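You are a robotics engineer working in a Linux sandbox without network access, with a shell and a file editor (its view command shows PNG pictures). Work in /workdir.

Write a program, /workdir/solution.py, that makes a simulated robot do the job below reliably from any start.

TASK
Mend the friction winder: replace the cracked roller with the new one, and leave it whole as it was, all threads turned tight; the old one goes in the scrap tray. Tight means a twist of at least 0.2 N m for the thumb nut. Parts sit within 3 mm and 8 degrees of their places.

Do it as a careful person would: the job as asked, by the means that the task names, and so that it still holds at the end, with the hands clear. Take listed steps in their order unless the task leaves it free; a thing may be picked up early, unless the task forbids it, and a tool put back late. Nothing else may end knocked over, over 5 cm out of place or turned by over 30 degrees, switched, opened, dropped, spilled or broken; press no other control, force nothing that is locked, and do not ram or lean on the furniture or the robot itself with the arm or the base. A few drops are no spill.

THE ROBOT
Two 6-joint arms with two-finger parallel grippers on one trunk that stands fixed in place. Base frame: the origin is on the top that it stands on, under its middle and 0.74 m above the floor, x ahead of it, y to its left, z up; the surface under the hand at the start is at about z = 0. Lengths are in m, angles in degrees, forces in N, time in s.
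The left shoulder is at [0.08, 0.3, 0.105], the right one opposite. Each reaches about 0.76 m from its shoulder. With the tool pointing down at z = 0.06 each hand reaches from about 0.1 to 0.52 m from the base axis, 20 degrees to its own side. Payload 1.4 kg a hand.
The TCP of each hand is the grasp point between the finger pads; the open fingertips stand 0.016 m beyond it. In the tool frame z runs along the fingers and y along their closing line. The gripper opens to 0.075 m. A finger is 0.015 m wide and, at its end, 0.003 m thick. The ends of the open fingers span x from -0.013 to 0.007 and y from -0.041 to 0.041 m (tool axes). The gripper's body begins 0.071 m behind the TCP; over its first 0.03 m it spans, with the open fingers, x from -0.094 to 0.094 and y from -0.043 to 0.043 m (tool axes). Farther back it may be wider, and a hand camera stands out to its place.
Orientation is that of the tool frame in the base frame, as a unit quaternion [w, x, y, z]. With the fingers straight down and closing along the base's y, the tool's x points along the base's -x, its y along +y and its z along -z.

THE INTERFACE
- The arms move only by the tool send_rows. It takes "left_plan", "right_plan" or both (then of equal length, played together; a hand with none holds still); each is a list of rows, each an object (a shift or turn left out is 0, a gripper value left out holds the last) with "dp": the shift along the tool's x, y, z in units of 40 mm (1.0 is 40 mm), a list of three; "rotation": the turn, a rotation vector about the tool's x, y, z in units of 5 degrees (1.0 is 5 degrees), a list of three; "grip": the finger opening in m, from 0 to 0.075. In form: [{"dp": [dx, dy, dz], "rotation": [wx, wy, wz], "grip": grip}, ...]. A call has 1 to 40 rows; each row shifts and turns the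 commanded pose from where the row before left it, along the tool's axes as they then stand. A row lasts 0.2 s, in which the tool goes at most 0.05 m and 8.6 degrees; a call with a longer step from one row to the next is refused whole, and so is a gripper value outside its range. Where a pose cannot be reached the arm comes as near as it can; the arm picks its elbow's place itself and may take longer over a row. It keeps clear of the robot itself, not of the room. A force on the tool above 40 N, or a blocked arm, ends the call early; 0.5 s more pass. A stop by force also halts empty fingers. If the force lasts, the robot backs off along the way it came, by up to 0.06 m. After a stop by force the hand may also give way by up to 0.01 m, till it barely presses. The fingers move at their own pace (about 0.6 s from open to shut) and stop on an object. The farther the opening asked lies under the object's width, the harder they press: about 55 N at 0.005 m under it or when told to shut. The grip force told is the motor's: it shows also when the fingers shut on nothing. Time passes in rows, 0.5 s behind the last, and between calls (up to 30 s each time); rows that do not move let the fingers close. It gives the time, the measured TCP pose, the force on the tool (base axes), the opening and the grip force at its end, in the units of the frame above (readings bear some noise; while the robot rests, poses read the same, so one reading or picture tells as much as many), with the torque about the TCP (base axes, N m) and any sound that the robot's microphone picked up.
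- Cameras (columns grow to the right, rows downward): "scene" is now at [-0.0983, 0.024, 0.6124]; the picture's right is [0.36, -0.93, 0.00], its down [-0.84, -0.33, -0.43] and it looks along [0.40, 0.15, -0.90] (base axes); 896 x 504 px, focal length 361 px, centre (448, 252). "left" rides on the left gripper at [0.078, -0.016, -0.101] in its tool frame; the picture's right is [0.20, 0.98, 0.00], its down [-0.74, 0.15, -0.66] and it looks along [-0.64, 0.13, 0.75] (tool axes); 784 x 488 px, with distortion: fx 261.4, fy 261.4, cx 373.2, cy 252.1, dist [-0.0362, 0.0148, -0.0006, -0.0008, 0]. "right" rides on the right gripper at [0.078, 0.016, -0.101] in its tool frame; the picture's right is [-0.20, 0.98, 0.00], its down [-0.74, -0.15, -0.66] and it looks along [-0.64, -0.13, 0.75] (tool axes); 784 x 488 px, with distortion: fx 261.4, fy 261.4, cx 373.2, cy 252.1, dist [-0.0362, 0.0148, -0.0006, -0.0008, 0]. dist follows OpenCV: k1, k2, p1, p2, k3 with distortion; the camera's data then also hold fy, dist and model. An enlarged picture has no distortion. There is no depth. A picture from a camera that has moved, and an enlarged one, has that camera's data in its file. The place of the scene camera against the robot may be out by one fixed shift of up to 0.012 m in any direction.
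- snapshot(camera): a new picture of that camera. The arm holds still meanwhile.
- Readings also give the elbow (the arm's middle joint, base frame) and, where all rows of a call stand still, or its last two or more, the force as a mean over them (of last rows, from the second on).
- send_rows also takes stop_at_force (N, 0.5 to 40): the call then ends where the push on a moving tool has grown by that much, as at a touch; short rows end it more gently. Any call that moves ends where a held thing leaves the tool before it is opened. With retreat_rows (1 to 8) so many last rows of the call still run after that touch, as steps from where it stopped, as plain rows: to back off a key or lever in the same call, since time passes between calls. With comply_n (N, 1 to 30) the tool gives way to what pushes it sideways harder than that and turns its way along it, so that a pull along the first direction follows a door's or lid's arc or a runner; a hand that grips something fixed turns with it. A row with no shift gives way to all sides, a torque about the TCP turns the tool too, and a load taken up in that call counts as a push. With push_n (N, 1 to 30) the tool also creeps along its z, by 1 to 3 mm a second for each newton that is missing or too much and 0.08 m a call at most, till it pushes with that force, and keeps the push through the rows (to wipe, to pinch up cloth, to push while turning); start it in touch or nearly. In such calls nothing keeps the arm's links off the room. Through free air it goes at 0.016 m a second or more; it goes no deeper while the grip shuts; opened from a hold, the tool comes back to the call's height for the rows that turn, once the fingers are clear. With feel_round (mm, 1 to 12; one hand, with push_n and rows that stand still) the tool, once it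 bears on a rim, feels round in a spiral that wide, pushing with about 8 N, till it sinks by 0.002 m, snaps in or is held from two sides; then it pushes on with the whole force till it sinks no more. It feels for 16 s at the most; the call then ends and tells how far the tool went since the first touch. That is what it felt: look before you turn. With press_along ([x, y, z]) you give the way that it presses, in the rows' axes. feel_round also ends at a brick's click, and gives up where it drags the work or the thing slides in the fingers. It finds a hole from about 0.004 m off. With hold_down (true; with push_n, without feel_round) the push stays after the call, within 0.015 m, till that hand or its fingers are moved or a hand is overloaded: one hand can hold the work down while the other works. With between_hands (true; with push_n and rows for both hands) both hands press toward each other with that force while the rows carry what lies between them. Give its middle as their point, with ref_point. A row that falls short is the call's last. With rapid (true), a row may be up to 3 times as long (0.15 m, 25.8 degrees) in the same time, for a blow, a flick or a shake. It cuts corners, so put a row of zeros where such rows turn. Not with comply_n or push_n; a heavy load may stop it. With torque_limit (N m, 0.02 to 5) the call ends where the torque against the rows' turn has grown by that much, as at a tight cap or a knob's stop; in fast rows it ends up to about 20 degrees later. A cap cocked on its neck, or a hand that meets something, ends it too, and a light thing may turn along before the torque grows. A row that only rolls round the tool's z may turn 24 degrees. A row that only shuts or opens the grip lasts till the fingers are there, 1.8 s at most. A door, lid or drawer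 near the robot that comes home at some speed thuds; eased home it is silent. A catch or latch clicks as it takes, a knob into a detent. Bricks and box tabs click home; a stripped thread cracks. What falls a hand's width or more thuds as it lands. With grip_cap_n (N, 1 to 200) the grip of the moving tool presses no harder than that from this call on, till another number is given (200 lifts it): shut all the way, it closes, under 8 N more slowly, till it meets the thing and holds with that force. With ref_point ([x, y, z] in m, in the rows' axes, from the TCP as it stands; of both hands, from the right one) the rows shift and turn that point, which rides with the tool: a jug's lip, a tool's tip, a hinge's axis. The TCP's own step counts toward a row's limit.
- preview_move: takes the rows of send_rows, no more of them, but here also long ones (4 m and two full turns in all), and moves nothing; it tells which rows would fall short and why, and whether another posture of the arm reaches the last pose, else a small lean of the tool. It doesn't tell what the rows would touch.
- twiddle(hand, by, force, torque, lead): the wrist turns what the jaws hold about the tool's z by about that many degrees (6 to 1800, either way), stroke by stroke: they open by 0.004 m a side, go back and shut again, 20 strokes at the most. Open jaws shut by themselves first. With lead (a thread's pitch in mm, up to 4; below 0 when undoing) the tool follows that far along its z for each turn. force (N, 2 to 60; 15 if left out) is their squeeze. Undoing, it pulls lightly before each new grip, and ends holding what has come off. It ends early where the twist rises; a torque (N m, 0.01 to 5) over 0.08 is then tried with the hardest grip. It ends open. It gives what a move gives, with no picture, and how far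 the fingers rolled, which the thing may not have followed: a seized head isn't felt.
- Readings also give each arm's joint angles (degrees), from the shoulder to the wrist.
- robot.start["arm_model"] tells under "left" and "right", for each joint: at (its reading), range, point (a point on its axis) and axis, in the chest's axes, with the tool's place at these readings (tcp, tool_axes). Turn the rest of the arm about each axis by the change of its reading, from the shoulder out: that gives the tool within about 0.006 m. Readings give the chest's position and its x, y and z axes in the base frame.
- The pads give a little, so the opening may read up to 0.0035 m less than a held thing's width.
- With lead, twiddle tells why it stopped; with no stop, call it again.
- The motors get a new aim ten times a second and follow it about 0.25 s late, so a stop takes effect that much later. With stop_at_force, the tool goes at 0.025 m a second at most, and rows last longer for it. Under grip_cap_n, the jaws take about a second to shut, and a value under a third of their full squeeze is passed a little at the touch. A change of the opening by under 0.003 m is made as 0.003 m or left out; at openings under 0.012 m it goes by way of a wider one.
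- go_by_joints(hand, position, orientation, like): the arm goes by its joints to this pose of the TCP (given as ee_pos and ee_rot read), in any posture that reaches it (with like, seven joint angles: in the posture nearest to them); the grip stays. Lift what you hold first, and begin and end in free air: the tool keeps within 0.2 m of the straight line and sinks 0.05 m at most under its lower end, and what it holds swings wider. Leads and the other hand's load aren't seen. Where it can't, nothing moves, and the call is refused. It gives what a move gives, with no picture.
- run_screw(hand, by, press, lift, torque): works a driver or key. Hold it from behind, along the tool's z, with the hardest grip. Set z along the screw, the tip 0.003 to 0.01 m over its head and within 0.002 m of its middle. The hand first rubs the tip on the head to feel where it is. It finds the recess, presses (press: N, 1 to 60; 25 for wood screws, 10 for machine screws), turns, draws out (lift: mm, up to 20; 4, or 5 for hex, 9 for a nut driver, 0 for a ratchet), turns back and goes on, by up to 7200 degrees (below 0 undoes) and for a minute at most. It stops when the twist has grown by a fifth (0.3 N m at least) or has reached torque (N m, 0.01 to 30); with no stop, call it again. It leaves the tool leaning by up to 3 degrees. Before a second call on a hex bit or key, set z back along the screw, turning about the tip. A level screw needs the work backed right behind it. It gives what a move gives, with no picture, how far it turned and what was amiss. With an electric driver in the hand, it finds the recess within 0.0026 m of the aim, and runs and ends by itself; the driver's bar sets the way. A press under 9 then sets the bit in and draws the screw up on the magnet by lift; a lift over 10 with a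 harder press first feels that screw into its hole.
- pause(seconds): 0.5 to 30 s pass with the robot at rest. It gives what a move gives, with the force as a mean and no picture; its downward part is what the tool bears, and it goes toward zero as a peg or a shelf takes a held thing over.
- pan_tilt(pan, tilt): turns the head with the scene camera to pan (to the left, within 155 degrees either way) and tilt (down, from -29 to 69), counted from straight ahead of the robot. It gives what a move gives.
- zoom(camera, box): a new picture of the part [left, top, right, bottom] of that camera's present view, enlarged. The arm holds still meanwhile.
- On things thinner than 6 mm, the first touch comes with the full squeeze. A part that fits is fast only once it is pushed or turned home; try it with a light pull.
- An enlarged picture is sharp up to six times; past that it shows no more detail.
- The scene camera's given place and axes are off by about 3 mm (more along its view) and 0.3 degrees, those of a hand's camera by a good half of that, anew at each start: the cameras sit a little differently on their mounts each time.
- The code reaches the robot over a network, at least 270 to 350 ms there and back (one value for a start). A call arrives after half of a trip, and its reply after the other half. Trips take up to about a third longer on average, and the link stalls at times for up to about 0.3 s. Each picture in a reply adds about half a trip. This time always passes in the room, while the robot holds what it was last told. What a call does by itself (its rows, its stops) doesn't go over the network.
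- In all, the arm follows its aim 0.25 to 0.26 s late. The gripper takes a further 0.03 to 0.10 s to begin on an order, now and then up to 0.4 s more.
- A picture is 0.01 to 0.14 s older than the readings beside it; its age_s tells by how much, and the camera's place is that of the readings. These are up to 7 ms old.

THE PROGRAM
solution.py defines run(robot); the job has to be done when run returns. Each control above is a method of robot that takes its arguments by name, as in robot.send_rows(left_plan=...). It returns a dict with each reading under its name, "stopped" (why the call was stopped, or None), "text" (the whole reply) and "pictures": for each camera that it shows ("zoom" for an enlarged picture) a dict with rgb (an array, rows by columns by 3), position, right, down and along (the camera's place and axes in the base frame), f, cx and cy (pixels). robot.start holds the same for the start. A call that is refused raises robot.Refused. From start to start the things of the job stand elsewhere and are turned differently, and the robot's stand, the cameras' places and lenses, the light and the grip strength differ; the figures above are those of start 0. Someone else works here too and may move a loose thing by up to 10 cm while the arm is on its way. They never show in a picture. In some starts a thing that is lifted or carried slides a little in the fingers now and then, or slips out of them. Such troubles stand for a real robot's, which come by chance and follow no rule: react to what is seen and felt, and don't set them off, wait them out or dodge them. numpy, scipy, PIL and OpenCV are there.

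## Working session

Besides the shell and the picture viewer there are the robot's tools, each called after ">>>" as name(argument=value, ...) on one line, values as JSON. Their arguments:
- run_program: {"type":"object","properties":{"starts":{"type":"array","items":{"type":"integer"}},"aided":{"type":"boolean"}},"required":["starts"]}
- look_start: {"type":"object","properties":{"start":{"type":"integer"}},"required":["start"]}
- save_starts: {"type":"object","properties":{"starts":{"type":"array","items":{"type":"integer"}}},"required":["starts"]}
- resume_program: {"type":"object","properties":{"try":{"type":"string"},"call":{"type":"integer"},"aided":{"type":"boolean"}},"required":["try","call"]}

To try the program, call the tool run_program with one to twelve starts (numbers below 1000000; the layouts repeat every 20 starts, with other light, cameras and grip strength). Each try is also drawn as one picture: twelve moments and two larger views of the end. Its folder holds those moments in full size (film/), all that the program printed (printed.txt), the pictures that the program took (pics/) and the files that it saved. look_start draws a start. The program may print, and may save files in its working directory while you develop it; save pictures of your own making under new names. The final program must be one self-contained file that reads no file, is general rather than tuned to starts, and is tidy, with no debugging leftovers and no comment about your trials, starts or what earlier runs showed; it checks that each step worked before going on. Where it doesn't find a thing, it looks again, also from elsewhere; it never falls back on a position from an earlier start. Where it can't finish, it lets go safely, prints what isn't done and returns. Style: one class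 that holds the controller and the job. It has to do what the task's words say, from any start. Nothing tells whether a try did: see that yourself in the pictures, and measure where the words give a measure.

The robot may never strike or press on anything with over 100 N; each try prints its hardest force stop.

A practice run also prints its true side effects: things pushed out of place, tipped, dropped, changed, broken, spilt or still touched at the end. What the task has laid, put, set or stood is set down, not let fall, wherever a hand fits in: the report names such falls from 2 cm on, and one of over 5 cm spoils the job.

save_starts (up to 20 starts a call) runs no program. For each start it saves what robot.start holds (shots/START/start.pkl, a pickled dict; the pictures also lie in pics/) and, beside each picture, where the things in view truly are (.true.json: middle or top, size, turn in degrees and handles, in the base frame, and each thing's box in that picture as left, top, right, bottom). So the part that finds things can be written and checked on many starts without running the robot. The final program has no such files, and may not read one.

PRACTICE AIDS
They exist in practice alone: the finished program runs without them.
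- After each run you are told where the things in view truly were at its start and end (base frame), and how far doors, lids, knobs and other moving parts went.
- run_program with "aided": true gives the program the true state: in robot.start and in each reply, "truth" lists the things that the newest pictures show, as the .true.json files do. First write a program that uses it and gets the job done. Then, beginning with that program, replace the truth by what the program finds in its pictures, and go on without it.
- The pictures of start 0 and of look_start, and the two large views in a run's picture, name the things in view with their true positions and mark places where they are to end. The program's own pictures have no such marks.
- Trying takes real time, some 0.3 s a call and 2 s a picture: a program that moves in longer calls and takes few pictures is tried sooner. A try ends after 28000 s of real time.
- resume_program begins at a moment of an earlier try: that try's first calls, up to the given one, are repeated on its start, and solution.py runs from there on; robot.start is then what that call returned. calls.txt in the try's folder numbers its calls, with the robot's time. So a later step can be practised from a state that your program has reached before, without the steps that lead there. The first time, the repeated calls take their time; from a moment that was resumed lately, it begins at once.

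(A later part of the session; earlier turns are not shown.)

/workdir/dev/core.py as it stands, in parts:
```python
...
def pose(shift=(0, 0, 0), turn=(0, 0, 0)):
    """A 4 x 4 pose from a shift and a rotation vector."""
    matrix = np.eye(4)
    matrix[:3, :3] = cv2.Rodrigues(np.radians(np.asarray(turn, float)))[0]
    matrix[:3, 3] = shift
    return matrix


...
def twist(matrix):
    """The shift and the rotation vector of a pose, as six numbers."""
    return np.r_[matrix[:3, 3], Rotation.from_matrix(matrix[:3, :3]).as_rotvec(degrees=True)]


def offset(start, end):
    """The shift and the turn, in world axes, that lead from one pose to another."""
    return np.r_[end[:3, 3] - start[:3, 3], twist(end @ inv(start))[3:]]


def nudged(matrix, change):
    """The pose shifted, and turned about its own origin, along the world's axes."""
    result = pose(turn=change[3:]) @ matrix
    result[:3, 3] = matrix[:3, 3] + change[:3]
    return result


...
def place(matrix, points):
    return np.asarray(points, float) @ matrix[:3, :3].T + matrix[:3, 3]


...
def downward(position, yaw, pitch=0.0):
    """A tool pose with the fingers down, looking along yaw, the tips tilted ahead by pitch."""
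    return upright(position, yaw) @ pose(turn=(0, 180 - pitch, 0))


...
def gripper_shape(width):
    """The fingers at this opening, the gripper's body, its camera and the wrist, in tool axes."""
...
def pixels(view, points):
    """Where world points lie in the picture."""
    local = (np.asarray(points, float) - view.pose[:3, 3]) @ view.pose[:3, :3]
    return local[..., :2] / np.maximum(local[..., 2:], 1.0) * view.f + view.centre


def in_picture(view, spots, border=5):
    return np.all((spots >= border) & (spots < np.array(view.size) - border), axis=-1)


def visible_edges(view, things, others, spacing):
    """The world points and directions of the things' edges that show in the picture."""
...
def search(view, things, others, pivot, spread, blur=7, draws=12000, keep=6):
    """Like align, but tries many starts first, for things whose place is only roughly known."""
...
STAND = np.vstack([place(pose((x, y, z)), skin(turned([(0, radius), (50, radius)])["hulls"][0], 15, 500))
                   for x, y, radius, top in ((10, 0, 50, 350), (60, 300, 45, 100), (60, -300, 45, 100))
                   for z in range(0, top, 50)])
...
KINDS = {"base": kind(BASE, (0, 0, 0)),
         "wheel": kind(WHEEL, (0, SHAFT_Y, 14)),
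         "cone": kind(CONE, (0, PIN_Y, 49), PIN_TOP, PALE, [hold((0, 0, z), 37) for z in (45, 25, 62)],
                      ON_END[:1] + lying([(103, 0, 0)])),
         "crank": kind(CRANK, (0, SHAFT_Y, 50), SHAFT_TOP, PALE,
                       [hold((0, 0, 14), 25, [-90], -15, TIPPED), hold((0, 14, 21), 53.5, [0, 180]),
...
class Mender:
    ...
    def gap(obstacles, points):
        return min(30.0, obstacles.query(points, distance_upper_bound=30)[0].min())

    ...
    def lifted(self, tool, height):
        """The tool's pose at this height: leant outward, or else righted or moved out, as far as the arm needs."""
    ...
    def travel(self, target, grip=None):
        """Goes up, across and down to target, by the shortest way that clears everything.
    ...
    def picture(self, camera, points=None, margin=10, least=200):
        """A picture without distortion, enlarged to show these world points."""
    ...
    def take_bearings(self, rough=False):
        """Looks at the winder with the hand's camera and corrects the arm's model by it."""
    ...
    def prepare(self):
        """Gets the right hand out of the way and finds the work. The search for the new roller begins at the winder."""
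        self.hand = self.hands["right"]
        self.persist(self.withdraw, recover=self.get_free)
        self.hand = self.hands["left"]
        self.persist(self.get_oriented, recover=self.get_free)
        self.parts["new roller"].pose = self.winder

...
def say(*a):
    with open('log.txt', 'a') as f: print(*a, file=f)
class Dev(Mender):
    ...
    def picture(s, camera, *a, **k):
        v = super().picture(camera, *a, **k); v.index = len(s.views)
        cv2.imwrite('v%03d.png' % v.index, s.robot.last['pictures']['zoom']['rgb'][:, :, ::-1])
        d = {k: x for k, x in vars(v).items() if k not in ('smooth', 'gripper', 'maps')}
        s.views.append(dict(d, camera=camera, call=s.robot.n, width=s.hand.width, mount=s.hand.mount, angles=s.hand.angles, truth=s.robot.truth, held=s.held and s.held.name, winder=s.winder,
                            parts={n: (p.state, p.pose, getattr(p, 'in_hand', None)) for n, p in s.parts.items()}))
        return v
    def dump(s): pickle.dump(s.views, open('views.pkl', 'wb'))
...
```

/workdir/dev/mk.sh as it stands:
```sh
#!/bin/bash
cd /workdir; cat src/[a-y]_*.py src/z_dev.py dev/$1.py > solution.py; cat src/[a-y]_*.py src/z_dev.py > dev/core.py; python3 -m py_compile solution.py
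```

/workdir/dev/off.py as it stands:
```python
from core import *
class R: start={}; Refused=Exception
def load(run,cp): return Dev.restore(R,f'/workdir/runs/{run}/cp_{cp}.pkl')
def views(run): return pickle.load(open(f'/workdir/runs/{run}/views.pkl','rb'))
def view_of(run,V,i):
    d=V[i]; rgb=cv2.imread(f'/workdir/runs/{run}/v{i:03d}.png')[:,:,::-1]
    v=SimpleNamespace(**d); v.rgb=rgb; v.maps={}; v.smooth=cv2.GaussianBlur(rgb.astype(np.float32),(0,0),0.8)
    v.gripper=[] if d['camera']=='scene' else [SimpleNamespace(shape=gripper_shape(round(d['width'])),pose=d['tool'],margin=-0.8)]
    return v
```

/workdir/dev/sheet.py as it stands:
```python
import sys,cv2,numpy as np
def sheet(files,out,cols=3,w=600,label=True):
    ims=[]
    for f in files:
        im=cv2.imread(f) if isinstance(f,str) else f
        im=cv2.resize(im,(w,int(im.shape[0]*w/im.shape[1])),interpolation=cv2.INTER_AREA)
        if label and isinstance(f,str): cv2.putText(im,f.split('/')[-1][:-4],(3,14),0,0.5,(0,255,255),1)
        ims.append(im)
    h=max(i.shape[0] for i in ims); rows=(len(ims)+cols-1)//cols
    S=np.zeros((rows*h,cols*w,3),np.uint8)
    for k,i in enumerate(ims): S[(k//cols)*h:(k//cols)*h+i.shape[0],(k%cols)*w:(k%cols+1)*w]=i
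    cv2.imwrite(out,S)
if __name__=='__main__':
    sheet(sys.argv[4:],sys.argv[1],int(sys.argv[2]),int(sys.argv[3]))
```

```bash
cd /workdir; python3 dev/ev.py 036 | cut -c1-1100
```

```text
===== runs/036_start12
ok off cone 2 :: id v26 m1.33 s0.86 [-94 -24 36] l0/0 e1 1 downs
FAILED on cone there is no clear  :: 119:INJECT cone [183. 101. 162.]; id v40 m1.28 s0.94 [-176 -287 24] l103/103 e1; 142:!there is no clear way for the hand; 149:!there is no clear way for the hand; 156:!there is no clear way for the hand; 163:!there is no clear way for the hand; 170:!there is no clear way for the hand
       TRUE cone [  87. -137.   25.] [-176. -288.   25.] 10.0 103
ok off crank 1 :: id v49 m1.27 s0.93 [-176 -287 24] l103/103 e1 1 downs
ok on crank 2 :: id v72 m1.01 s0.71 [-136 28 14] l89/90 e4 3 downs
ok off crank-end nut 1 :: id v119 m1.20 s0.73 [ -0 147 9 ] l180/180 e1 1 downs
ok on crank-end nut 1 :: id v135 m1.14 s0.66 [ 47 197 9] l180/3 e125 3 downs
ok off cone-end nut 1 :: id v176 m1.30 s0.83 [-111 -132 8] l180/180 e2 1 downs
ok on cone-end nut 2 :: id v192 m1.20 s0.73 [ 117 -163 9] l180/23 e115 2 downs
ok off bar 3 :: id v236 m1.15 s0.76 [79 -3 4] l0/180 e1 1 downs
ok on bar 1 :: id v259 m1.34 s0.93 [95 -3 4] l0/180 e1 1 downs
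ok scrap cracked roller 1 :: id v274 m1.29 s0.87 [ 70 -188 11] l0/0 e1 1 downs
ok fit new roller 1 :: id v289 m1.35 s0.95 [-47 224 15] l0/0 e1 0 downs
===== runs/036_start14
FAILED off cone the cone wasn't f :: 16:INJECT winder belief [ 32. -56.] -4; 23:!the winder isn't where it was; 62:INJECT cone [245.  -1. 150.]; id v25 m0.48 s0.33 [ 18 199 26] l103/104 e440; id v28 m0.38 s0.35 [-190 -220 45] l94/104 e140; id v32 m0.55 s0.30 [-23 193 26] l102/104 e408; id v37 m0.60 s0.29 [ 16 249 30] l101/104 e477; id v42 m0.63 s0.35 [ 12 253 30] l104/104 e477; id v45 m0.26 s0.14 [ 57 569 28] l103/104 e770; id v50 m0.45 s0.48 [ -9 226 50] l121/104 e443; id v55 m0.49 s0.51 [ -7 217 51 ] l115/104 e438; id v58 m0.38 s0.35 [-190 -220 44] l94/104 e140; 150:!the cone wasn't found
===== runs/036_start17
ok off cone 2 :: id v25 m1.32 s0.85 [-125 -36 36] l0/0 e0 1 downs
ok on cone 2 :: id v39 m1.27 s0.90 [-74 -34 46] l22/22 e1 1 downs
FAILED off crank the hand can't g :: 204:INJECT crank [244.  89. 122.]; id v57 m1.12 s0.84 [-27 -49 35] l34/34 e2; 226:!the hand can't get at the crank; 232:!the hand can't get at the crank; 238:!the hand can't get at the crank; 244:!the hand can't get at the crank; 250:!the hand can't get at the crank
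       TRUE crank [244.  94.  36.] [-29. -50.  36.] -102.0 34
ok off crank-end nut 2 :: id v66 m1.09 s0.81 [-28 -50 36 ] l33/34 e1 1 downs
ok on crank-end nut 3 :: id v109 m0.43 s0.27 [ 10 217 6] l53/90 e54 2 downs
ok off cone-end nut 1 :: id v153 m1.22 s0.78 [-76 -64 7] l180/180 e1 1 downs
FAILED on cone-end nut the cone-e :: 747:!there is no clear way for the hand; loc-v162 0.14; 757:!the cone-end nut isn't where it was; id v169 m0.46 s0.28 [ 17 217 0] l179/0 e111; id v174 m0.43 s0.26 [ 13 213 5] l52/0 e111; 795:!the cone-end nut wasn't found
       TRUE cone-end nut [ 92. -43.  15.] [-180. -187.   15.] 67.0 122
ok off bar 2 :: id v197 m1.39 s0.98 [-144 -220 5] l0/0 e266 1 downs
FAILED on bar the bar wasn't foun :: down; down; down; down; down; 1013:!the bar can't be righted; down; down; down; down; down; 1141:!the bar can't be righted; down; 1186:INJECT bar [315.  60. 121.]; id v279 m0.64 s0.58 [ 49 -60 8] l24/0 e85; id v283 m0.66 s0.61 [ 49 -61 8] l24/0 e85; id v286 m0.40 s0.29 [-16 187 -1 ] l1/0 e195; id v289 m0.40 s0.46 [ 47 223 15] l47/0 e231; id v294 m0.38 s0.30 [-32 211 19] l10/0 e216; id v301 m0.64 s0.59 [ 48 -60 9] l24/0 e84; id v306 m0.62 s0.56 [ 55 -60 9] l24/0 e88; 1262:!the bar wasn't found
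       TRUE bar [274. 143.  44.] [-0. -1. 44.] -89.0 0
FAILED scrap cracked roller the h :: id v313 m1.06 s0.86 [ 55 -63 36] l56/0 e84; 1281:!the hand can't get at the cracked roller; 1287:!the hand can't get at the cracked roller; 1293:!the hand can't get at the cracked roller; 1299:!the hand can't get at the cracked roller; 1305:!the hand can't get at the cracked roller; 1311:!the hand can't get at the cracked roller
FAILED fit new roller there is no :: id v325 m1.34 s0.93 [ 3 216 16] l0/0 e2; 1335:!the left hand was held up: out of reach; 1355:INJECT new roller [277. 339. 120.]; id v336 m1.35 s0.94 [ 13 205 16] l0/0 e14; down; down; down; down; down; 1504:!the new roller can't be righted; down; down; down; down; loc-v393 0.00; 1617:!the new roller isn't where it was; id v399 m1.27 s0.87 [ -90 -154 10] l0/0 e382; down; down; down; down; down; 1764:!the new roller can't be righted; 1772:!there is no clear way for the hand
       TRUE new roller [278. 359.  15.] [  4. 215.  15.] -69.0 0
===== runs/036_start6
FAILED off cone the cone isn't wh :: 16:INJECT winder belief [16. 41.] -5; 23:!the winder isn't where it was; 47:INJECT cone [235.  90. 154.]; id v19 m1.43 s0.96 [-146 -34 25] l104/104 e1; 71:!the left hand was held up: out of reach; 85:!the left hand was held up: out of reach; 98:!the left hand was held up: it met something; loc-v28 0.17; 108:!the cone isn't where it was
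       TRUE cone [123. 114.  25.] [-149.  -22.   25.] 178.0 104
FAILED off crank the fingers didn :: id v33 m1.42 s0.96 [-149 -22 25] l104/104 e0; 145:INJECT crank [288. 249. 121.]; id v42 m0.75 s0.51 [ 86 212 24 ] l33/147 e39; 175:!the fingers didn't get the crank; 194:!the fingers didn't get the crank; 213:!the fingers didn't get the crank; 230:!the fingers didn't get the crank; 245:!the fingers didn't get the crank
```

```bash
cd /workdir; ls runs/036_start12/film | head -20; python3 dev/sheet.py /tmp/s.png 2 780 runs/036_start12/v039.png runs/036_start12/v040.png runs/036_start6/v042.png runs/036_start17/v057.png
```

```text
00_0s.png
01_57s.png
02_116s.png
03_192s.png
04_353s.png
05_553s.png
06_823s.png
07_1083s.png
08_1350s.png
09_1663s.png
10_2050s.png
11_2480s.png
```

View /tmp/s.png

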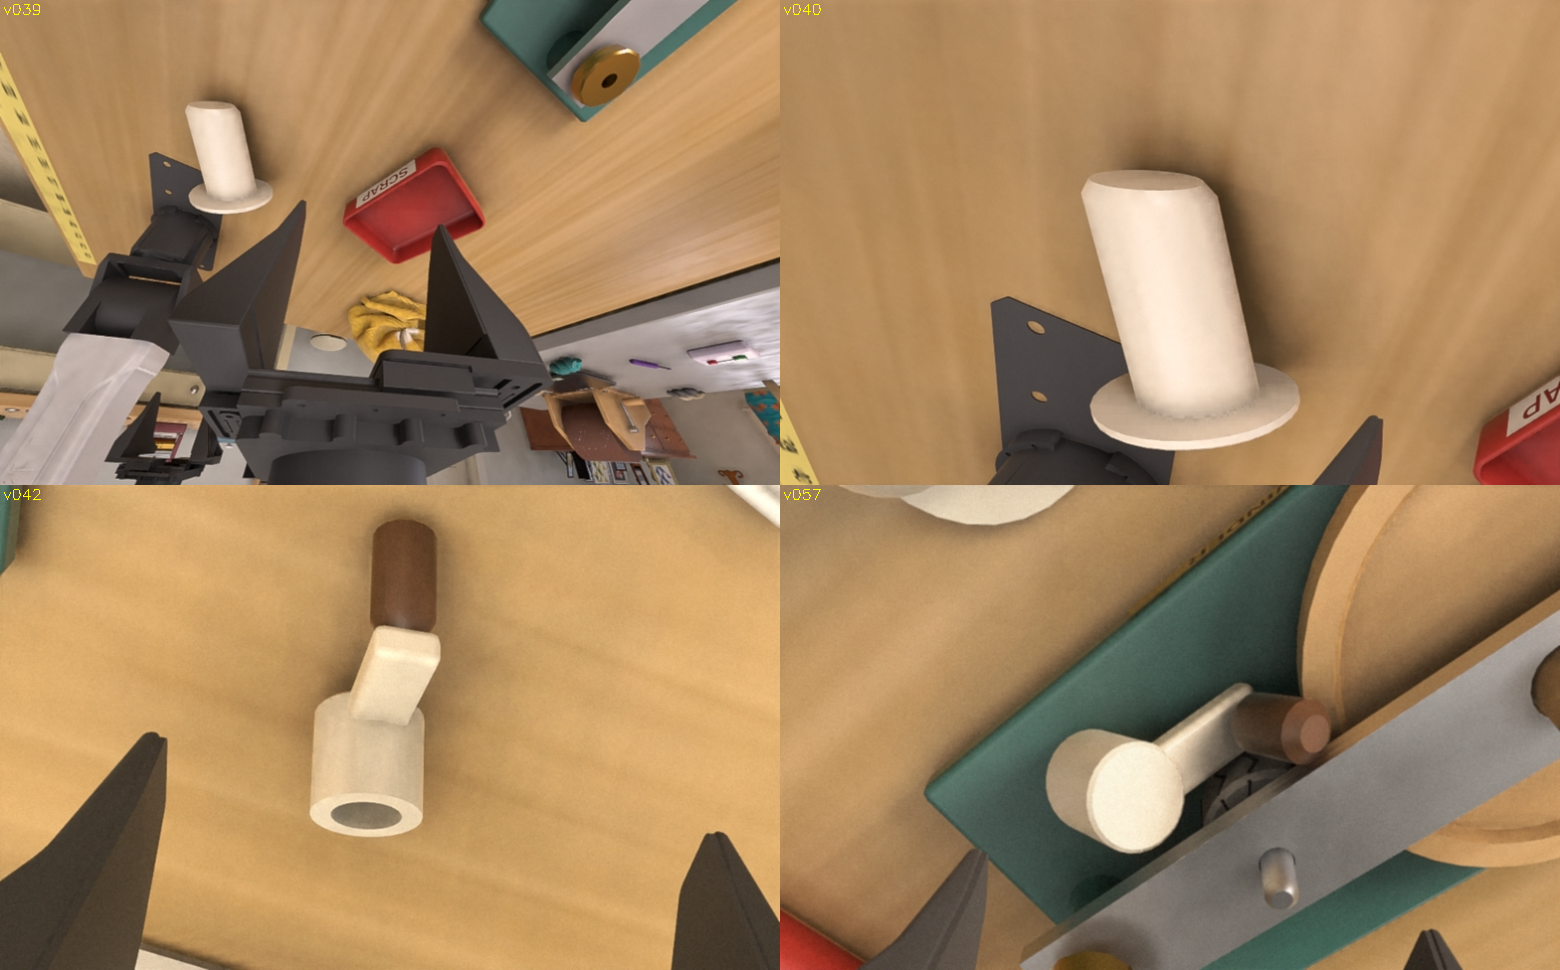

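View /workdir/runs/036_start12/film.png

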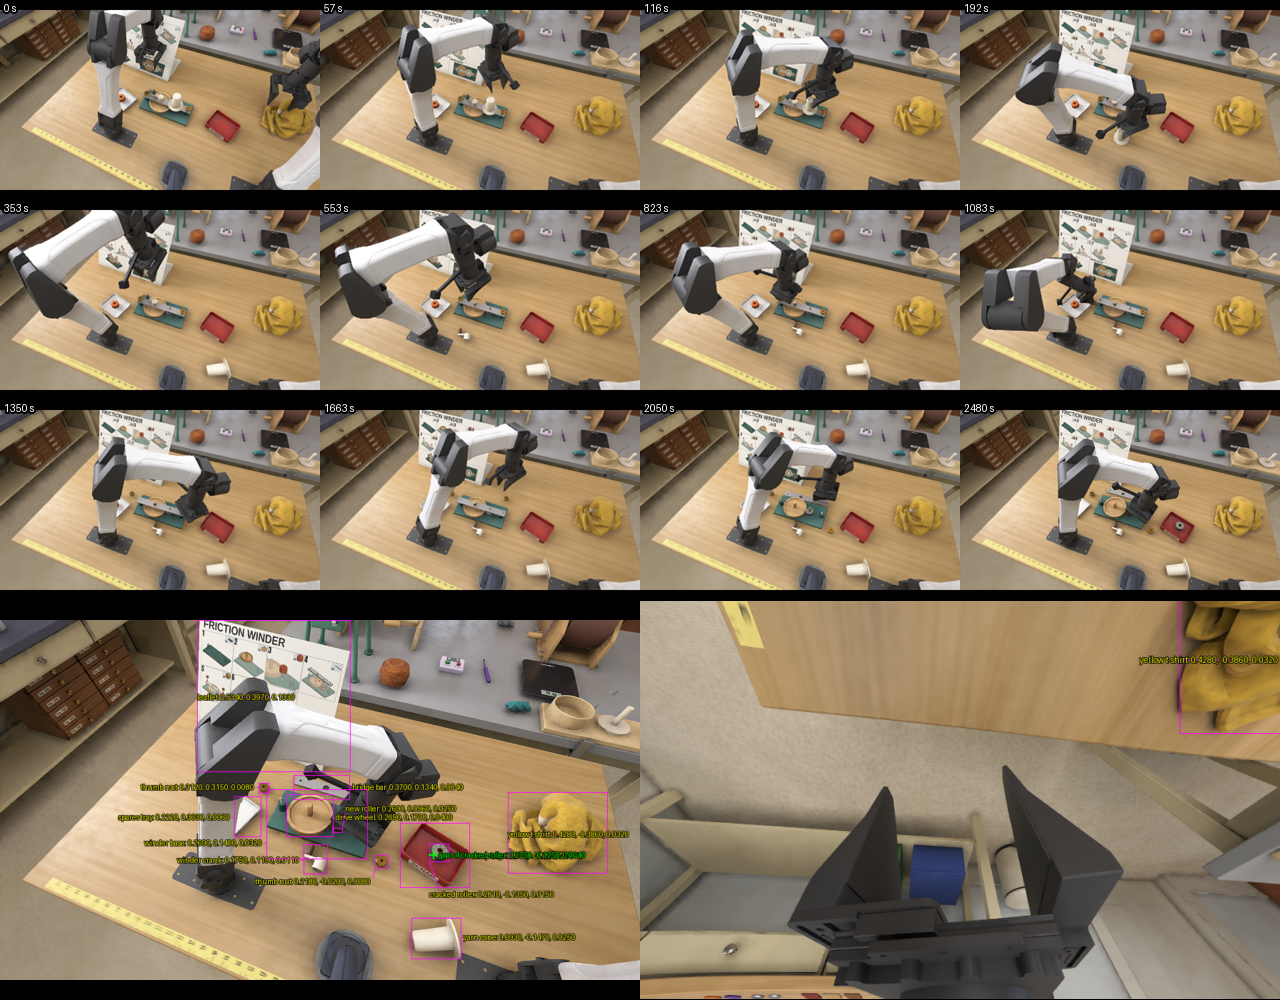

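```bash
cd /workdir; cat > /tmp/t2.py <<'E'
import sys,glob; sys.path.insert(0,'dev')
from off import *
out=[]
for d in sorted(glob.glob('runs/03[4-6]*')):
    run=d[5:]; V=views(run)
    for i,v in enumerate(V):
        if v['camera']=='scene': continue
        w=SimpleNamespace(**v); P=np.array([(10,0,0),(10,0,60),(10,0,120)])
        loc=(P-w.pose[:3,3])@w.pose[:3,:3]
        sp=pixels(w,P)
        n=(in_picture(w,sp,30)&(loc[:,2]>20)).sum()
        if n>=2: out.append((n,run,i,w.pose[:3,3].round(),round(w.f)))
out.sort(key=lambda o:-o[0])
for o in out[:14]: print(o)
ims=[]
for o in out[:40:10]:
    v=view_of(o[1],views(o[1]),o[2]); im=v.rgb[:,:,::-1].copy()
    for z in (0,50,100,150,200):
        a=np.linspace(0,2*np.pi,60); P=np.c_[10+50*np.cos(a),50*np.sin(a),z+0*a]
        ok=((P-v.pose[:3,3])@v.pose[:3,2])>20
        for p in pixels(v,P[ok]): cv2.circle(im,tuple(int(x) for x in np.clip(p,-999,9999)),1,(0,255,0),-1)
    ims.append(im)
while len(ims)<4: ims.append(ims[0]*0)
cv2.imwrite('/tmp/s.png',np.vstack([np.hstack([cv2.resize(i,(784,488)) for i in ims[k:k+2]]) for k in (0,2)]))
E
python3 /tmp/t2.py
```

```text
(np.int64(3), '034_start106', 98, array([105., 127., 277.]), 256)
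(np.int64(3), '034_start106', 110, array([105., 127., 276.]), 256)
(np.int64(3), '034_start106', 122, array([105., 127., 277.]), 256)
(np.int64(3), '034_start106', 127, array([112., 130., 275.]), 256)
(np.int64(3), '034_start106', 132, array([181.,  85.,  75.]), 260)
(np.int64(3), '034_start112', 104, array([ 94., 161., 276.]), 256)
(np.int64(3), '034_start112', 117, array([105., 132., 275.]), 256)
(np.int64(3), '034_start112', 125, array([ 95., 162., 272.]), 256)
(np.int64(3), '034_start112', 138, array([104., 133., 276.]), 256)
(np.int64(3), '034_start112', 146, array([ 95., 164., 275.]), 256)
(np.int64(3), '034_start112', 159, array([105., 132., 276.]), 256)
(np.int64(3), '034_start112', 167, array([ 94., 161., 276.]), 256)
(np.int64(3), '034_start112', 180, array([104., 133., 276.]), 256)
(np.int64(3), '034_start112', 185, array([ 94., 160., 275.]), 256)
```

View /tmp/s.png

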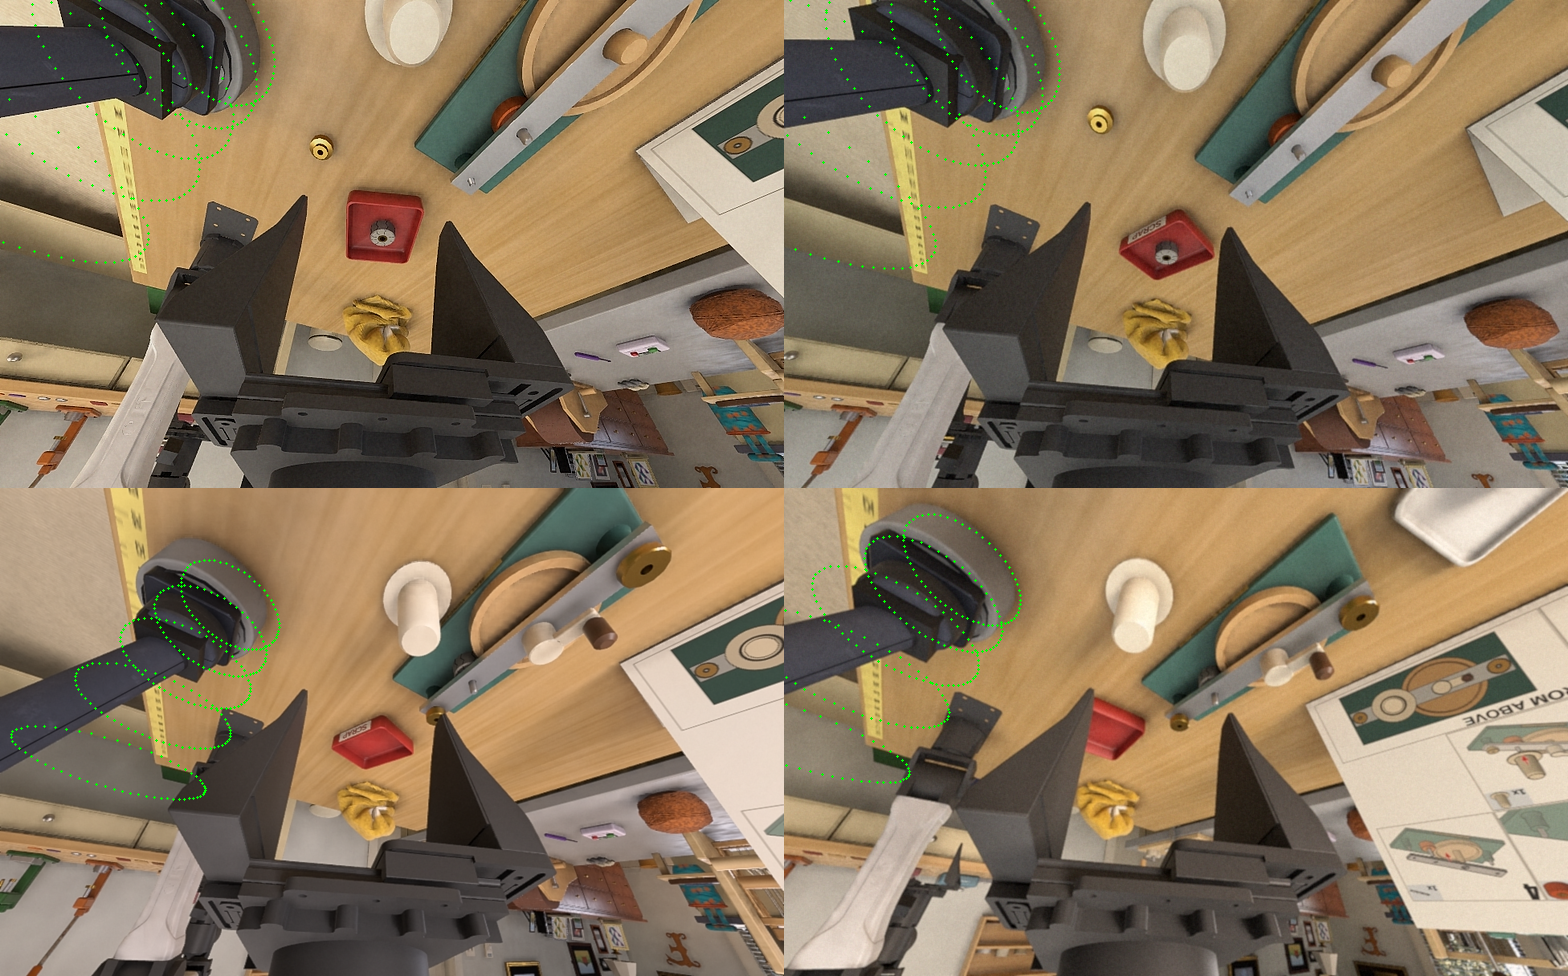

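```bash
cd /workdir; cat > dev/p1.py <<'E'
import re
def run(robot):
    m=Dev(robot); m.prepare(); out=[]
    for y,yaw,pitch,z in product((60,0,-60,-120),(-130,-75,-20,35),(0,),(20,90)):
        a=downward((200,y,z),yaw,pitch); b=downward((0,y,z),yaw,pitch)
        cmds=[m.hand.command,a]+[nudged(a,offset(a,b)*i/25) for i in range(1,26)]
        steps=[twist(inv(p)@q) for p,q in pairwise(cmds)]
        rows=[{"dp":(s[:3]/40).tolist(),"rotation":(s[3:]/5).tolist()} for s in steps]
        try: t=robot.preview_move(left_plan=rows)['text']
        except Exception as e: t='REF '+str(e)
        mine=next((int(round(c[0,3])) for c in cmds[1:] if m.gap(cKDTree(STAND),place(c,gripper_shape(50).cloud))<4),None)
        room=next((int(round(c[0,3])) for c in cmds[1:] if m.room(c)<0),None)
        say(y,yaw,pitch,z,'mine',mine,'room',room,'|',t[:330].replace('\n',' '))
    for at in ((60,120),(150,0),(120,-100)):
        m.travel(m.lifted(downward((at[0]+80,at[1]+40,0),-110),120),75); m.take_bearings(); m.picture('left')
    m.dump()
E
dev/mk.sh p1
```

```text
(no output)
```

>>> run_program(starts=[12], aided=true)

```text
start 12: the program ran to its end; ended at 69 s after 57 calls; force stops 0; side effects: none; picture: runs/037_start12/film.png
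truly, at the start (base frame, m): drive wheel middle [0.27, 0.17, 0.04], turned -90.0 degrees; new roller middle [0.222, 0.361, 0.015], turned -107.0 degrees; bridge bar middle [0.27, 0.14, 0.044], turned -90.0 degrees; thumb nut middle [0.27, 0.242, 0.056], turned -90.0 degrees; thumb nut middle [0.27, 0.038, 0.056], turned -90.0 degrees; winder crank middle [0.27, 0.184, 0.077], turned -90.0 degrees; yarn cone middle [0.27, 0.096, 0.086], turned -90.0 degrees; winder scrap top [0.275, -0.125, 0.004], turned -110.0 degrees; yellow t-shirt middle [0.428, -0.386, 0.032], its own corners (two of the hem, then the upper outer ends) [[0.349, -0.39, 0.001], [0.421, -0.382, 0.001], [0.477, -0.484, 0.001], [0.373, -0.309, 0.001]], the middle of its top edge [0.512, -0.408, 0.005], 20% lying open; leaflet middle [0.534, 0.397, 0.133], turned -94.0 degrees; spares tray middle [0.222, 0.361, 0.006], turned -107.0 degrees; winder base middle [0.27, 0.14, 0.032], turned -90.0 degrees; scrap tray middle [0.275, -0.125, 0.014], turned -110.0 degrees
truly, at the end (base frame, m): drive wheel middle [0.27, 0.17, 0.04], turned -90.0 degrees; new roller middle [0.222, 0.361, 0.015], turned -107.0 degrees; bridge bar middle [0.27, 0.14, 0.044], turned -90.0 degrees; thumb nut middle [0.27, 0.038, 0.056], turned -90.0 degrees; winder crank middle [0.27, 0.184, 0.077], turned -90.0 degrees; yarn cone middle [0.27, 0.096, 0.086], turned -90.0 degrees; winder scrap top [0.275, -0.125, 0.004], turned -110.0 degrees; scrap tray middle [0.275, -0.125, 0.014], turned -110.0 degrees; winder base middle [0.27, 0.14, 0.032], turned -90.0 degrees; yellow t-shirt middle [0.428, -0.386, 0.032], its own corners (two of the hem, then the upper outer ends) [[0.349, -0.39, 0.001], [0.421, -0.382, 0.001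], [0.477, -0.484, 0.001], [0.373, -0.309, 0.001]], the middle of its top edge [0.512, -0.408, 0.005], 20% lying open; spares tray middle [0.222, 0.361, 0.006], turned -107.0 degrees
```

```bash
cd /workdir; grep mine runs/037_start12/log.txt | cut -c1-260
```

```text
60 -130 0 20 mine 152 room None | left hand would fall short: row 11, 12, 13, 14, 15, 16, 17, 18, 19, 20, 21, 22, 23, 24, 25, 26 (row 11: the arm would meet the robot's body; short by 0.005 m and 0.0 degrees; no clear posture reaches the last pose from here)
60 -130 0 90 mine 152 room None | left hand would fall short: row 16, 17, 18, 19, 20, 21, 22, 23, 24, 25, 26 (row 16: the arm would meet the robot's body; short by 0.008 m and 0.0 degrees; no clear posture reaches the last pose from here)
60 -75 0 20 mine 104 room None | left hand would fall short: row 17, 18, 19, 20, 21, 22, 23, 24, 25, 26 (row 17: the arm would meet the robot's body; short by 0.009 m and 0.0 degrees; no clear posture reaches the last pose from here)
60 -75 0 90 mine 104 room None | left hand would fall short: row 22, 23, 24, 25, 26 (row 22: the arm would meet the robot's body; short by 0.007 m and 0.0 degrees; no clear posture reaches the last pose from here)
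60 -20 0 20 mine 112 room None | left hand would fall short: row 19, 20, 21, 22, 23, 24, 25, 26 (row 19: the arm would meet the robot's body; short by 0.009 m and 0.0 degrees; no clear posture reaches the last pose from here)
60 -20 0 90 mine 112 room None | left hand would fall short: row 24, 25, 26 (row 24: the arm would meet the robot's body; short by 0.004 m and 0.0 degrees; no clear posture reaches the last pose from here)
60 35 0 20 mine 152 room 32 | left hand would fall short: row 16, 17, 18, 19, 20, 21, 22, 23, 24, 25, 26 (row 16: the arm would meet the robot's body; short by 0.005 m and 0.0 degrees; no clear posture reaches the last pose from here)
60 35 0 90 mine 152 room 32 | left hand would fall short: row 19, 20, 21, 22, 23, 24, 25, 26 (row 19: the arm would meet the robot's body; short by 0.004 m and 0.0 degrees; no clear posture reaches the last pose from here)
0 -130 0 20 mine 152 room None | left hand would fall short: row 13, 14, 15, 16, 17, 18, 19, 20, 21, 22, 23, 24, 25, 26 (row 13: the arm would meet the robot's body; short by 0.007 m and 0.0 degrees; no clear posture reaches the last pose from here)
0 -130 0 90 mine 152 room None | left hand would fall short: row 17, 18, 19, 20, 21, 22, 23, 24, 25, 26 (row 17: the arm would meet the robot's body; short by 0.004 m and 0.0 degrees; no clear posture reaches the last pose from here)
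0 -75 0 20 mine 120 room None | left hand would fall short: row 15, 16, 17, 18, 19, 20, 21, 22, 23, 24, 25, 26 (row 15: the arm would meet the robot's body; short by 0.005 m and 0.0 degrees; no clear posture reaches the last pose from here)
0 -75 0 90 mine 120 room None | left hand would fall short: row 19, 20, 21, 22, 23, 24, 25, 26 (row 19: the arm would meet the robot's body; short by 0.009 m and 0.0 degrees; no clear posture reaches the last pose from here)
0 -20 0 20 mine 168 room None | left hand would fall short: row 13, 14, 15, 16, 17, 18, 19, 20, 21, 22, 23, 24, 25, 26 (row 13: the arm would meet the robot's body; short by 0.004 m and 0.0 degrees; no clear posture reaches the last pose from here)
0 -20 0 90 mine 168 room None | left hand would fall short: row 16, 17, 18, 19, 20, 21, 22, 23, 24, 25, 26 (row 16: the arm would meet the robot's body; short by 0.005 m and 0.0 degrees; no clear posture reaches the last pose from here)
0 35 0 20 mine 160 room 40 | left hand would fall short: row 17, 18, 19, 20, 21, 22, 23, 24, 25, 26 (row 17: the arm would meet the robot's body; short by 0.003 m and 0.0 degrees; no clear posture reaches the last pose from here)
0 35 0 90 mine 160 room 40 | left hand would fall short: row 20, 21, 22, 23, 24, 25, 26 (row 20: joint 6 at its end (1 is at the shoulder); short by 0.009 m and 0.0 degrees; no clear posture reaches the last pose from here)
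-60 -130 0 20 mine 104 room None | left hand would fall short: row 18, 19, 20, 21, 22, 23, 24, 25, 26 (row 18: the arm would meet the robot's body; short by 0.007 m and 0.0 degrees; no clear posture reaches the last pose from here)
-60 -130 0 90 mine 104 room None | every row is in reach
-60 -75 0 20 mine 120 room None | left hand would fall short: row 19, 20, 21, 22, 23, 24, 25, 26 (row 19: the arm would meet the robot's body; short by 0.003 m and 0.0 degrees; no clear posture reaches the last pose from here; it does with the tool turned by [
-60 -75 0 90 mine 120 room None | left hand would fall short: row 22, 23, 24, 25, 26 (row 22: the arm would meet the robot's body; short by 0.003 m and 0.0 degrees; no clear posture reaches the last pose from here; it does with the tool turned by [-4.0, 15.0, 
-60 -20 0 20 mine 144 room None | left hand would fall short: row 22, 23, 24, 25, 26 (row 22: the arm would meet the robot's body; short by 0.011 m and 0.0 degrees; no clear posture reaches the last pose from here)
-60 -20 0 90 mine 144 room None | left hand would fall short: row 25, 26 (row 25: the arm would meet the robot's body; short by 0.005 m and 0.0 degrees; no clear posture reaches the last pose from here)
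-60 35 0 20 mine 96 room 48 | left hand would fall short: row 18, 19, 20, 21, 22, 23, 24, 25, 26 (row 18: the arm would meet the robot's body; short by 0.008 m and 0.0 degrees; no clear posture reaches the last pose from here)
-60 35 0 90 mine 96 room 48 | left hand would fall short: row 19, 20, 21, 22, 23, 24, 25, 26 (row 19: joint 6 at its end (1 is at the shoulder); short by 0.007 m and 0.0 degrees; no clear posture reaches the last pose from here)
-120 -130 0 20 mine 24 room None | left hand would fall short: row 16, 17, 18, 19, 20, 21, 22, 23, 24, 25, 26 (row 16: the arm would meet the robot's body; short by 0.007 m and 0.0 degrees; another posture of the arm reaches the last pose)
-120 -130 0 90 mine 24 room 200 | every row is in reach
-120 -75 0 20 mine 112 room None | every row is in reach
-120 -75 0 90 mine 112 room 200 | left hand would fall short: row 1, 2, 3, 4, 5, 6, 7, 8, 9, 10 (row 1: joint 4 at its end (1 is at the shoulder); short by 0.025 m and 1.0 degrees; another posture of the arm reaches the last pose)
-120 -20 0 20 mine 112 room None | every row is in reach
-120 -20 0 90 mine 104 room 200 | every row is in reach
-120 35 0 20 mine 32 room 56 | left hand would fall short: row 18, 19, 20, 21, 22, 23, 24, 25, 26 (row 18: joint 6 at its end (1 is at the shoulder); short by 0.006 m and 0.0 degrees; no clear posture reaches the last pose from here; it does with the tool turn
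-120 35 0 90 mine 32 room 56 | left hand would fall short: row 18, 19, 20, 21, 22, 23, 24, 25, 26 (row 18: joint 6 at its end (1 is at the shoulder); short by 0.006 m and 0.0 degrees; no clear posture reaches the last pose from here; it does with the tool turn
```

```bash
cd /workdir; cat > /tmp/t3.py <<'E'
import sys,re; sys.path.insert(0,'dev')
from off import *
D=[]
for l in open('runs/037_start12/log.txt'):
    if 'mine' not in l: continue
    y,yaw,p,z=map(int,l.split()[:4]); m=re.search(r"\(row (\d+): the arm would meet.*?short by (\S+) m",l)
    if m: D.append((y,yaw,z,200-8*(int(m.group(1))-1)+1000*float(m.group(2))))
    elif 'every row' in l: D.append((y,yaw,z,0))
C=gripper_shape(50).cloud
xs=np.arange(200,-1,-2)
P=[np.array([place(downward((x,y,z),yaw),C[::2]) for x in xs]) for y,yaw,z,_ in D]
def lim(posts):
    out=[]
    for p in P:
        d=np.min([np.hypot((np.hypot(p[...,0]-x,p[...,1])-r).clip(0),np.maximum(lo-p[...,2],p[...,2]-hi).clip(0)).min(1) for x,r,lo,hi in posts],0)
        out.append(xs[np.argmax(d<4)] if (d<4).any() else 0)
    return np.array(out)
T=np.array([d[3] for d in D])
print([d[:3] for d in D]); print(T.round())
for posts in ([(10,50,0,350)],[(0,50,0,100),(-30,30,0,350)],[(0,60,0,50),(-10,45,0,100),(-30,35,0,350)],[(0,60,0,50),(-15,45,0,350)],[(0,65,0,50),(-20,45,0,350)],[(0,70,0,50),(-25,40,0,350)]):
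    print(posts,(lim(posts)-T).round())
E
python3 /tmp/t3.py
```

```text
[(60, -130, 20), (60, -130, 90), (60, -75, 20), (60, -75, 90), (60, -20, 20), (60, -20, 90), (60, 35, 20), (60, 35, 90), (0, -130, 20), (0, -130, 90), (0, -75, 20), (0, -75, 90), (0, -20, 20), (0, -20, 90), (0, 35, 20), (-60, -130, 20), (-60, -130, 90), (-60, -75, 20), (-60, -75, 90), (-60, -20, 20), (-60, -20, 90), (-60, 35, 20), (-120, -130, 20), (-120, -130, 90), (-120, -75, 20), (-120, -20, 20), (-120, -20, 90)]
[125.  88.  81.  39.  65.  20.  85.  60. 111.  76.  93.  65. 108.  85.  75.  71.   0.  59.  35.  43.  13.  72.  87.   0.   0.   0.   0.]
[(10, 50, 0, 350)] [ 35.  72.  29.  71.  53.  98.  69.  94.  47.  82.  29.  57.  62.  85.  87.  37. 108.  63.  87. 109. 139.  28. -57.  30. 116. 114. 114.]
[(0, 50, 0, 100), (-30, 30, 0, 350)] [ 19.  12.  19.  31.  13.  40.   5.  30.  35.  20.  15.  21.   2.  25.  23.  27.  62.   3.  27.  47.  77.  18. -87.   0.  38.   0.   0.]
[(0, 60, 0, 50), (-10, 45, 0, 100), (-30, 35, 0, 350)] [  3.  16.   7.  17.  13.  24.  11.  36.  19.  22.  11.   7.   8.  31.  29.  13.  48.   7.  31.  53.  83.  12. -87.   0.  54.   0.   0.]
[(0, 60, 0, 50), (-15, 45, 0, 350)] [  5.  42.   7.  41.  13.  38.  39.  64.  15.  50.  11.  27.  32.  55.  57.  13.  76.  33.  57.  77. 107.  12. -87.   0.  84.  74.  74.]
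[(0, 65, 0, 50), (-20, 45, 0, 350)] [  1.  38.  13.  37.  19.  32.  33.  58.  13.  46.  17.  21.  28.  51.  51.  21.  70.  29.  53.  73. 103.  18. -87.   0.  80.  68.  68.]
[(0, 70, 0, 50), (-25, 40, 0, 350)] [-11.  26.  19.  27.  25.  22.  23.  48.  17.  34.  21.  11.  18.  41.  41.  27.  60.  19.  43.  63.  93.  24. -87.   0.  66.   0.   0.]
```

```bash
cd /workdir; sed -n '805,900p' runs/036_start17/log.txt | grep -v '^      \.' | cut -c1-210 | head -50; sed -n '1170,1200p' runs/036_start17/log.txt | cut -c1-200
```

```text
TRUE cone-end nut [ 92. -43.  15.] [-180. -187.   15.] 67.0 122
spot cone-end nut
 take_bearings True a v183 0.84 n699 [-0.  -0.9  0.2  0.1  0.2 -0.2] 
 find_tray False False v184 [242. 582.] 90
CHECKPOINT cone-end nut 646
INJECT winder belief [ 22. -12.] 16
park bar
 reach_for bar
  take_bearings False a v185 0.09 n1054 [-0.7 -0.  -1.   0.5  0.  -0.1] s v185 0.14 n827 [ 10.3 -10.9   7.9  -0.8   0.6   1.2] 
MISHAP the winder isn't where it was
recover
 take_bearings False a v186 0.08 n1333 [-0.2  1.   0.1  0.4  0.4 -0.2] s v186 0.31 n1340 [14.7  9.4 -2.2 -0.1 -0.1  2.5] 
 find_winder  s v188 0.61 n1399 [ 2.1  1.9  0.5 -0.1  0.1  0. ] s v188 0.87 n1419 [-1.9 -1.8  0.4 -0.  -0.2 -0.1] 
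park bar
 reach_for bar
  take_bearings True a v189 0.84 n1073 [-1.6 -0.6  0.3 -0.1 -0.2  0.5] 
 draw_off bar
  take_bearings True a v190 0.90 n486 [ 0.5  0.7 -0.2  0.1  0.1 -0.4] 
 check_grasp  a v191 0.89 n322 [-0.2 -0.3  0.3 -0.8  0.1  0.4] est [-4.2  2.6 74.9] lean 0.9 err [-4.2  3.6 30.9] true tilt 0
INJECT bar [125. -80. 104.]
MISHAP the bar has left the fingers
recover
 take_bearings True a v192 0.79 n1265 [ 0.7  0.8 -0.7 -0.2  0.   0. ] 
park bar
 seek bar
  take_bearings True a v193 0.74 n455 [-0.6 -0.9  1.   0.3  0.  -0.1] 
  find_tray False False v194 [242. 582.] 90
  spot bar
   take_bearings True a v195 0.74 n469 [-0.1  0.2 -0.1  0.1  0.1 -0. ] 
   find_tray False False v196 [242. 582.] 90
   identify bar
   -> v197 merit 1.39 score 0.98 ['9(l10) 0.66/0.99', '7(l10) 0.65/0.99', '1(l0) 0.98/0.98', '3(l28) 0.72/0.98'] est [-144.9 -220.6    5.3] lean 0.1 err [-144.9 -219.6  -38.7] true tilt 0 8s
 reach_for bar
  take_bearings False a v198 0.39 n57 [-0.6  0.1  0.  -0.  -0.  -0.1] s v198 0.47 n69 [-1.1 -4.   1.7  0.5 -0.4 -0.1] 
  locate bar True s v199 0.96 n497 [-0.8 -0.7 -0.3 -0.3 -0.6  0.1] est [-145.7 -221.3    5. ] lean 0.7 err [-145.7 -220.3  -39. ] true tilt 0
 check_grasp  a v200 0.93 n314 [-0.3 -0.3 -0.4 -0.5 -0.1  0.2] est [-147.  -220.6   11.5] lean 0.9 err [-147.  -219.6  -32.5] true tilt 0
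 check_grasp  a v201 0.93 n314 [ 0.   0.1  0.  -0.2  0.  -0. ] est [-148.1 -225.4   23.5] lean 0.7 err [-148.1 -224.4  -20.5] true tilt 0
 set_down bar
  lower
  locate bar True s v202 0.95 n494 [-0.4  0.6  1.   0.1 -0.  -0.1] est [-148.9 -224.7    5.9] lean 0.2 err [-148.9 -223.7  -38.1] true tilt 0
RESULT ok off bar 2
fetch bar
 reach_for bar
  take_bearings False a v203 0.34 n40 [-0.3  0.   0.1  0.  -0.   0.1] s v203 0.49 n45 [-1.4 -1.3  0.7  0.2 -0.2  0.1] 
  locate bar True s v204 0.97 n491 [-0.1 -0.2 -0.4 -0.  -0.1 -0.1] est [-149.  -225.     5.4] lean 0.3 err [-149.  -224.   -38.6] true tilt 0
      . 936 t2007 n2 [131.7 -96.1  22.7] y75.3 l3.3 lag [-1.4 -0.1 -1.4  0.2 -0.  -0. ] Fz -1 Tz 0.05 w44.8 
      . 937 t2008 n4 [133.  -97.3  48.5] y75.3 l3.9 lag [-1.2  1.2 -0.7  0.6 -0.2 -0. ] Fz 0 Tz 0.00 w44.8 
   locate bar True s v270 0.98 n423 [ 0.2  1.5  1.3  0.4  0.9 -0.1] est [ 119.4 -138.5    5.3] lean 0.8 err [ 119.4 -137.5  -38.7] true tilt 0
 reach_for bar
      . 939 t2015 n11 [ 120.1 -136.6   50.3] y74.7 l4.3 lag [-0.1  0.  -6.3  0.9  0.5  0.1] Fz 1 Tz -0.03 w44.8 
  take_bearings True a v271 0.71 n555 [ 0.9  3.8  2.2 -0.2 -0.1  0.5] 
  locate bar True s v272 0.97 n488 [ 2.7 -1.6  2.2 -0.1  0.2  0.3] est [ 122.  -140.1    7.5] lean 1.0 err [ 122.  -139.1  -36.5] true tilt 0
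      . 942 t2018 n3 [ 124.8 -137.7   29.9] y75.2 l9.9 lag [-2.  -0.3 -0.9  0.1  0.2 -0. ] Fz -0 Tz -0.01 w44.8 
      . 943 t2020 n3 [ 121.6 -138.9   20.8] y75.1 l10.0 lag [ 1.1  0.7  0.1 -0.1  0.2  0.1] Fz 3 Tz -0.01 w44.8 
      . 944 t2021 n1 [ 123.7 -138.4   21.5] y75.4 l9.9 lag [-1.   0.3 -0.6 -0.   0.  -0.2] Fz 1 Tz -0.04 w44.8 
      . 945 t2022 n1 [ 122.9 -138.6   20.8] y75.2 l9.9 lag [-0.2  0.5 -0.   0.  -0.  -0. ] Fz 2 Tz 0.01 w44.8 
      . 946 t2023 n2 [ 122.5 -138.4   20.7] y75.3 l10.1 lag [ 0.4 -0.3  0.1 -0.2 -0.1 -0.1] Fz 1 Tz -0.05 w29.3 
      . 947 t2025 n2 [ 119.6 -136.9   28.6] y75.2 l10.7 lag [ 3.  -1.4  6.7 -0.7 -0.8  0.2] Fz -0 Tz -0.03 w29.3 
 check_grasp  a v273 0.86 n317 [-1.1 -0.3  0.9 -0.8 -0.2 -0.1] est [ 120.5 -135.9   14.1] lean 2.7 err [ 120.5 -134.9  -29.9] true tilt 0
line_up bar
      . 949 t2029 n12 [ 41.2 -83.5 107.4] y10.9 l4.9 lag [ 0.1 -1.4  2.8 -0.6  0.2  0. ] Fz 0 Tz 0.02 w29.3 
      . 950 t2032 n6 [ 41.1 -84.  121.1] y3.2 l3.8 lag [ 0.3 -0.8  0.6 -0.1  0.7 -0.2] Fz -1 Tz 0.04 w29.3 
INJECT bar [315.  60. 121.]
      . 951 t2033 n3 [  67.2 -101.2  124.1] y3.2 l4.3 lag [ 0.  -0.2 -2.3  0.5  0.7 -0.3] Fz -2 Tz 0.04 w43.3 
      . 952 t2034 n3 [  67.3 -101.4  124.3] y3.2 l4.4 lag [-0.1  0.  -2.4  0.4  0.8 -0.3] Fz -1 Tz 0.03 w43.3 
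      . 953 t2036 n2 [  66.5 -101.1  137.2] y3.3 l4.3 lag [ 0.4 -0.3 -0.4  0.3  0.8 -0.3] Fz 0 Tz 0.00 w0.0 
MISHAP the bar has left the fingers
recover
      . 954 t2037 n4 [  65.8 -100.9  138.5] y3.3 l4.1 lag [ 0.  0.  0.  0.  0. -0.] Fz -4 Tz -0.01 w0.0 ['left hand out of reach, approached as far as the arm can: row 1 (row 1: joint 4 at its end (1 
      . 955 t2041 n14 [  1.6  59.  169.6] y-14.3 l5.1 lag [-1.6  1.   0.4  0.5 -0.1  0.2] Fz 0 Tz -0.03 w0.0 
      . 956 t2042 n2 [  1.5  59.7 169.3] y-14.2 l5.1 lag [ 0.1 -0.6  0.3  0.   0.  -0.1] Fz 1 Tz -0.03 w50.5 
 take_bearings True a v274 0.78 n1270 [-2.2  0.9 -1.2  0.1 -0.5 -0.5] 
fetch bar
 seek bar
      . 958 t2046 n10 [ 17.6 -59.2 190.4] y-42.7 l14.8 lag [ 2.6 -3.  -0.5 -0.1 -0.2 -0.2] Fz -1 Tz 0.03 w50.5 
      . 959 t2048 n2 [ 17.3 -59.5 190.5] y-42.8 l14.7 lag [ 0.2  0.2 -0.1 -0.1  0.1  0.1] Fz -0 Tz 0.01 w74.9 
```

```bash
cd /workdir; cat > dev/showid.py <<'E'
import sys; sys.path.insert(0,'dev')
from off import *
ims=[]
for a in sys.argv[1:]:
    run,i=a.split(':'); V=views(run); v=view_of(run,V,int(i)); im=v.rgb[:,:,::-1].copy()
    if getattr(v,'best',None) and v.best[2] is not None:
        th=SimpleNamespace(shape=KINDS[v.what[1]]['shape'],pose=v.best[2])
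        for p in pixels(v,visible_edges(v,[th],v.gripper,1.5)[0]): cv2.circle(im,tuple(int(x) for x in p),1,(0,255,0),-1)
    im=cv2.resize(im,(784,488)); cv2.putText(im,a,(5,20),0,0.6,(0,255,255),2); ims.append(im)
if len(ims)%2: ims.append(ims[0]*0)
cv2.imwrite('/tmp/s.png',np.vstack([np.hstack(ims[k:k+2]) for k in range(0,len(ims),2)]))
E
python3 dev/showid.py 036_start17:279 036_start17:283
```

```text
(no output)
```

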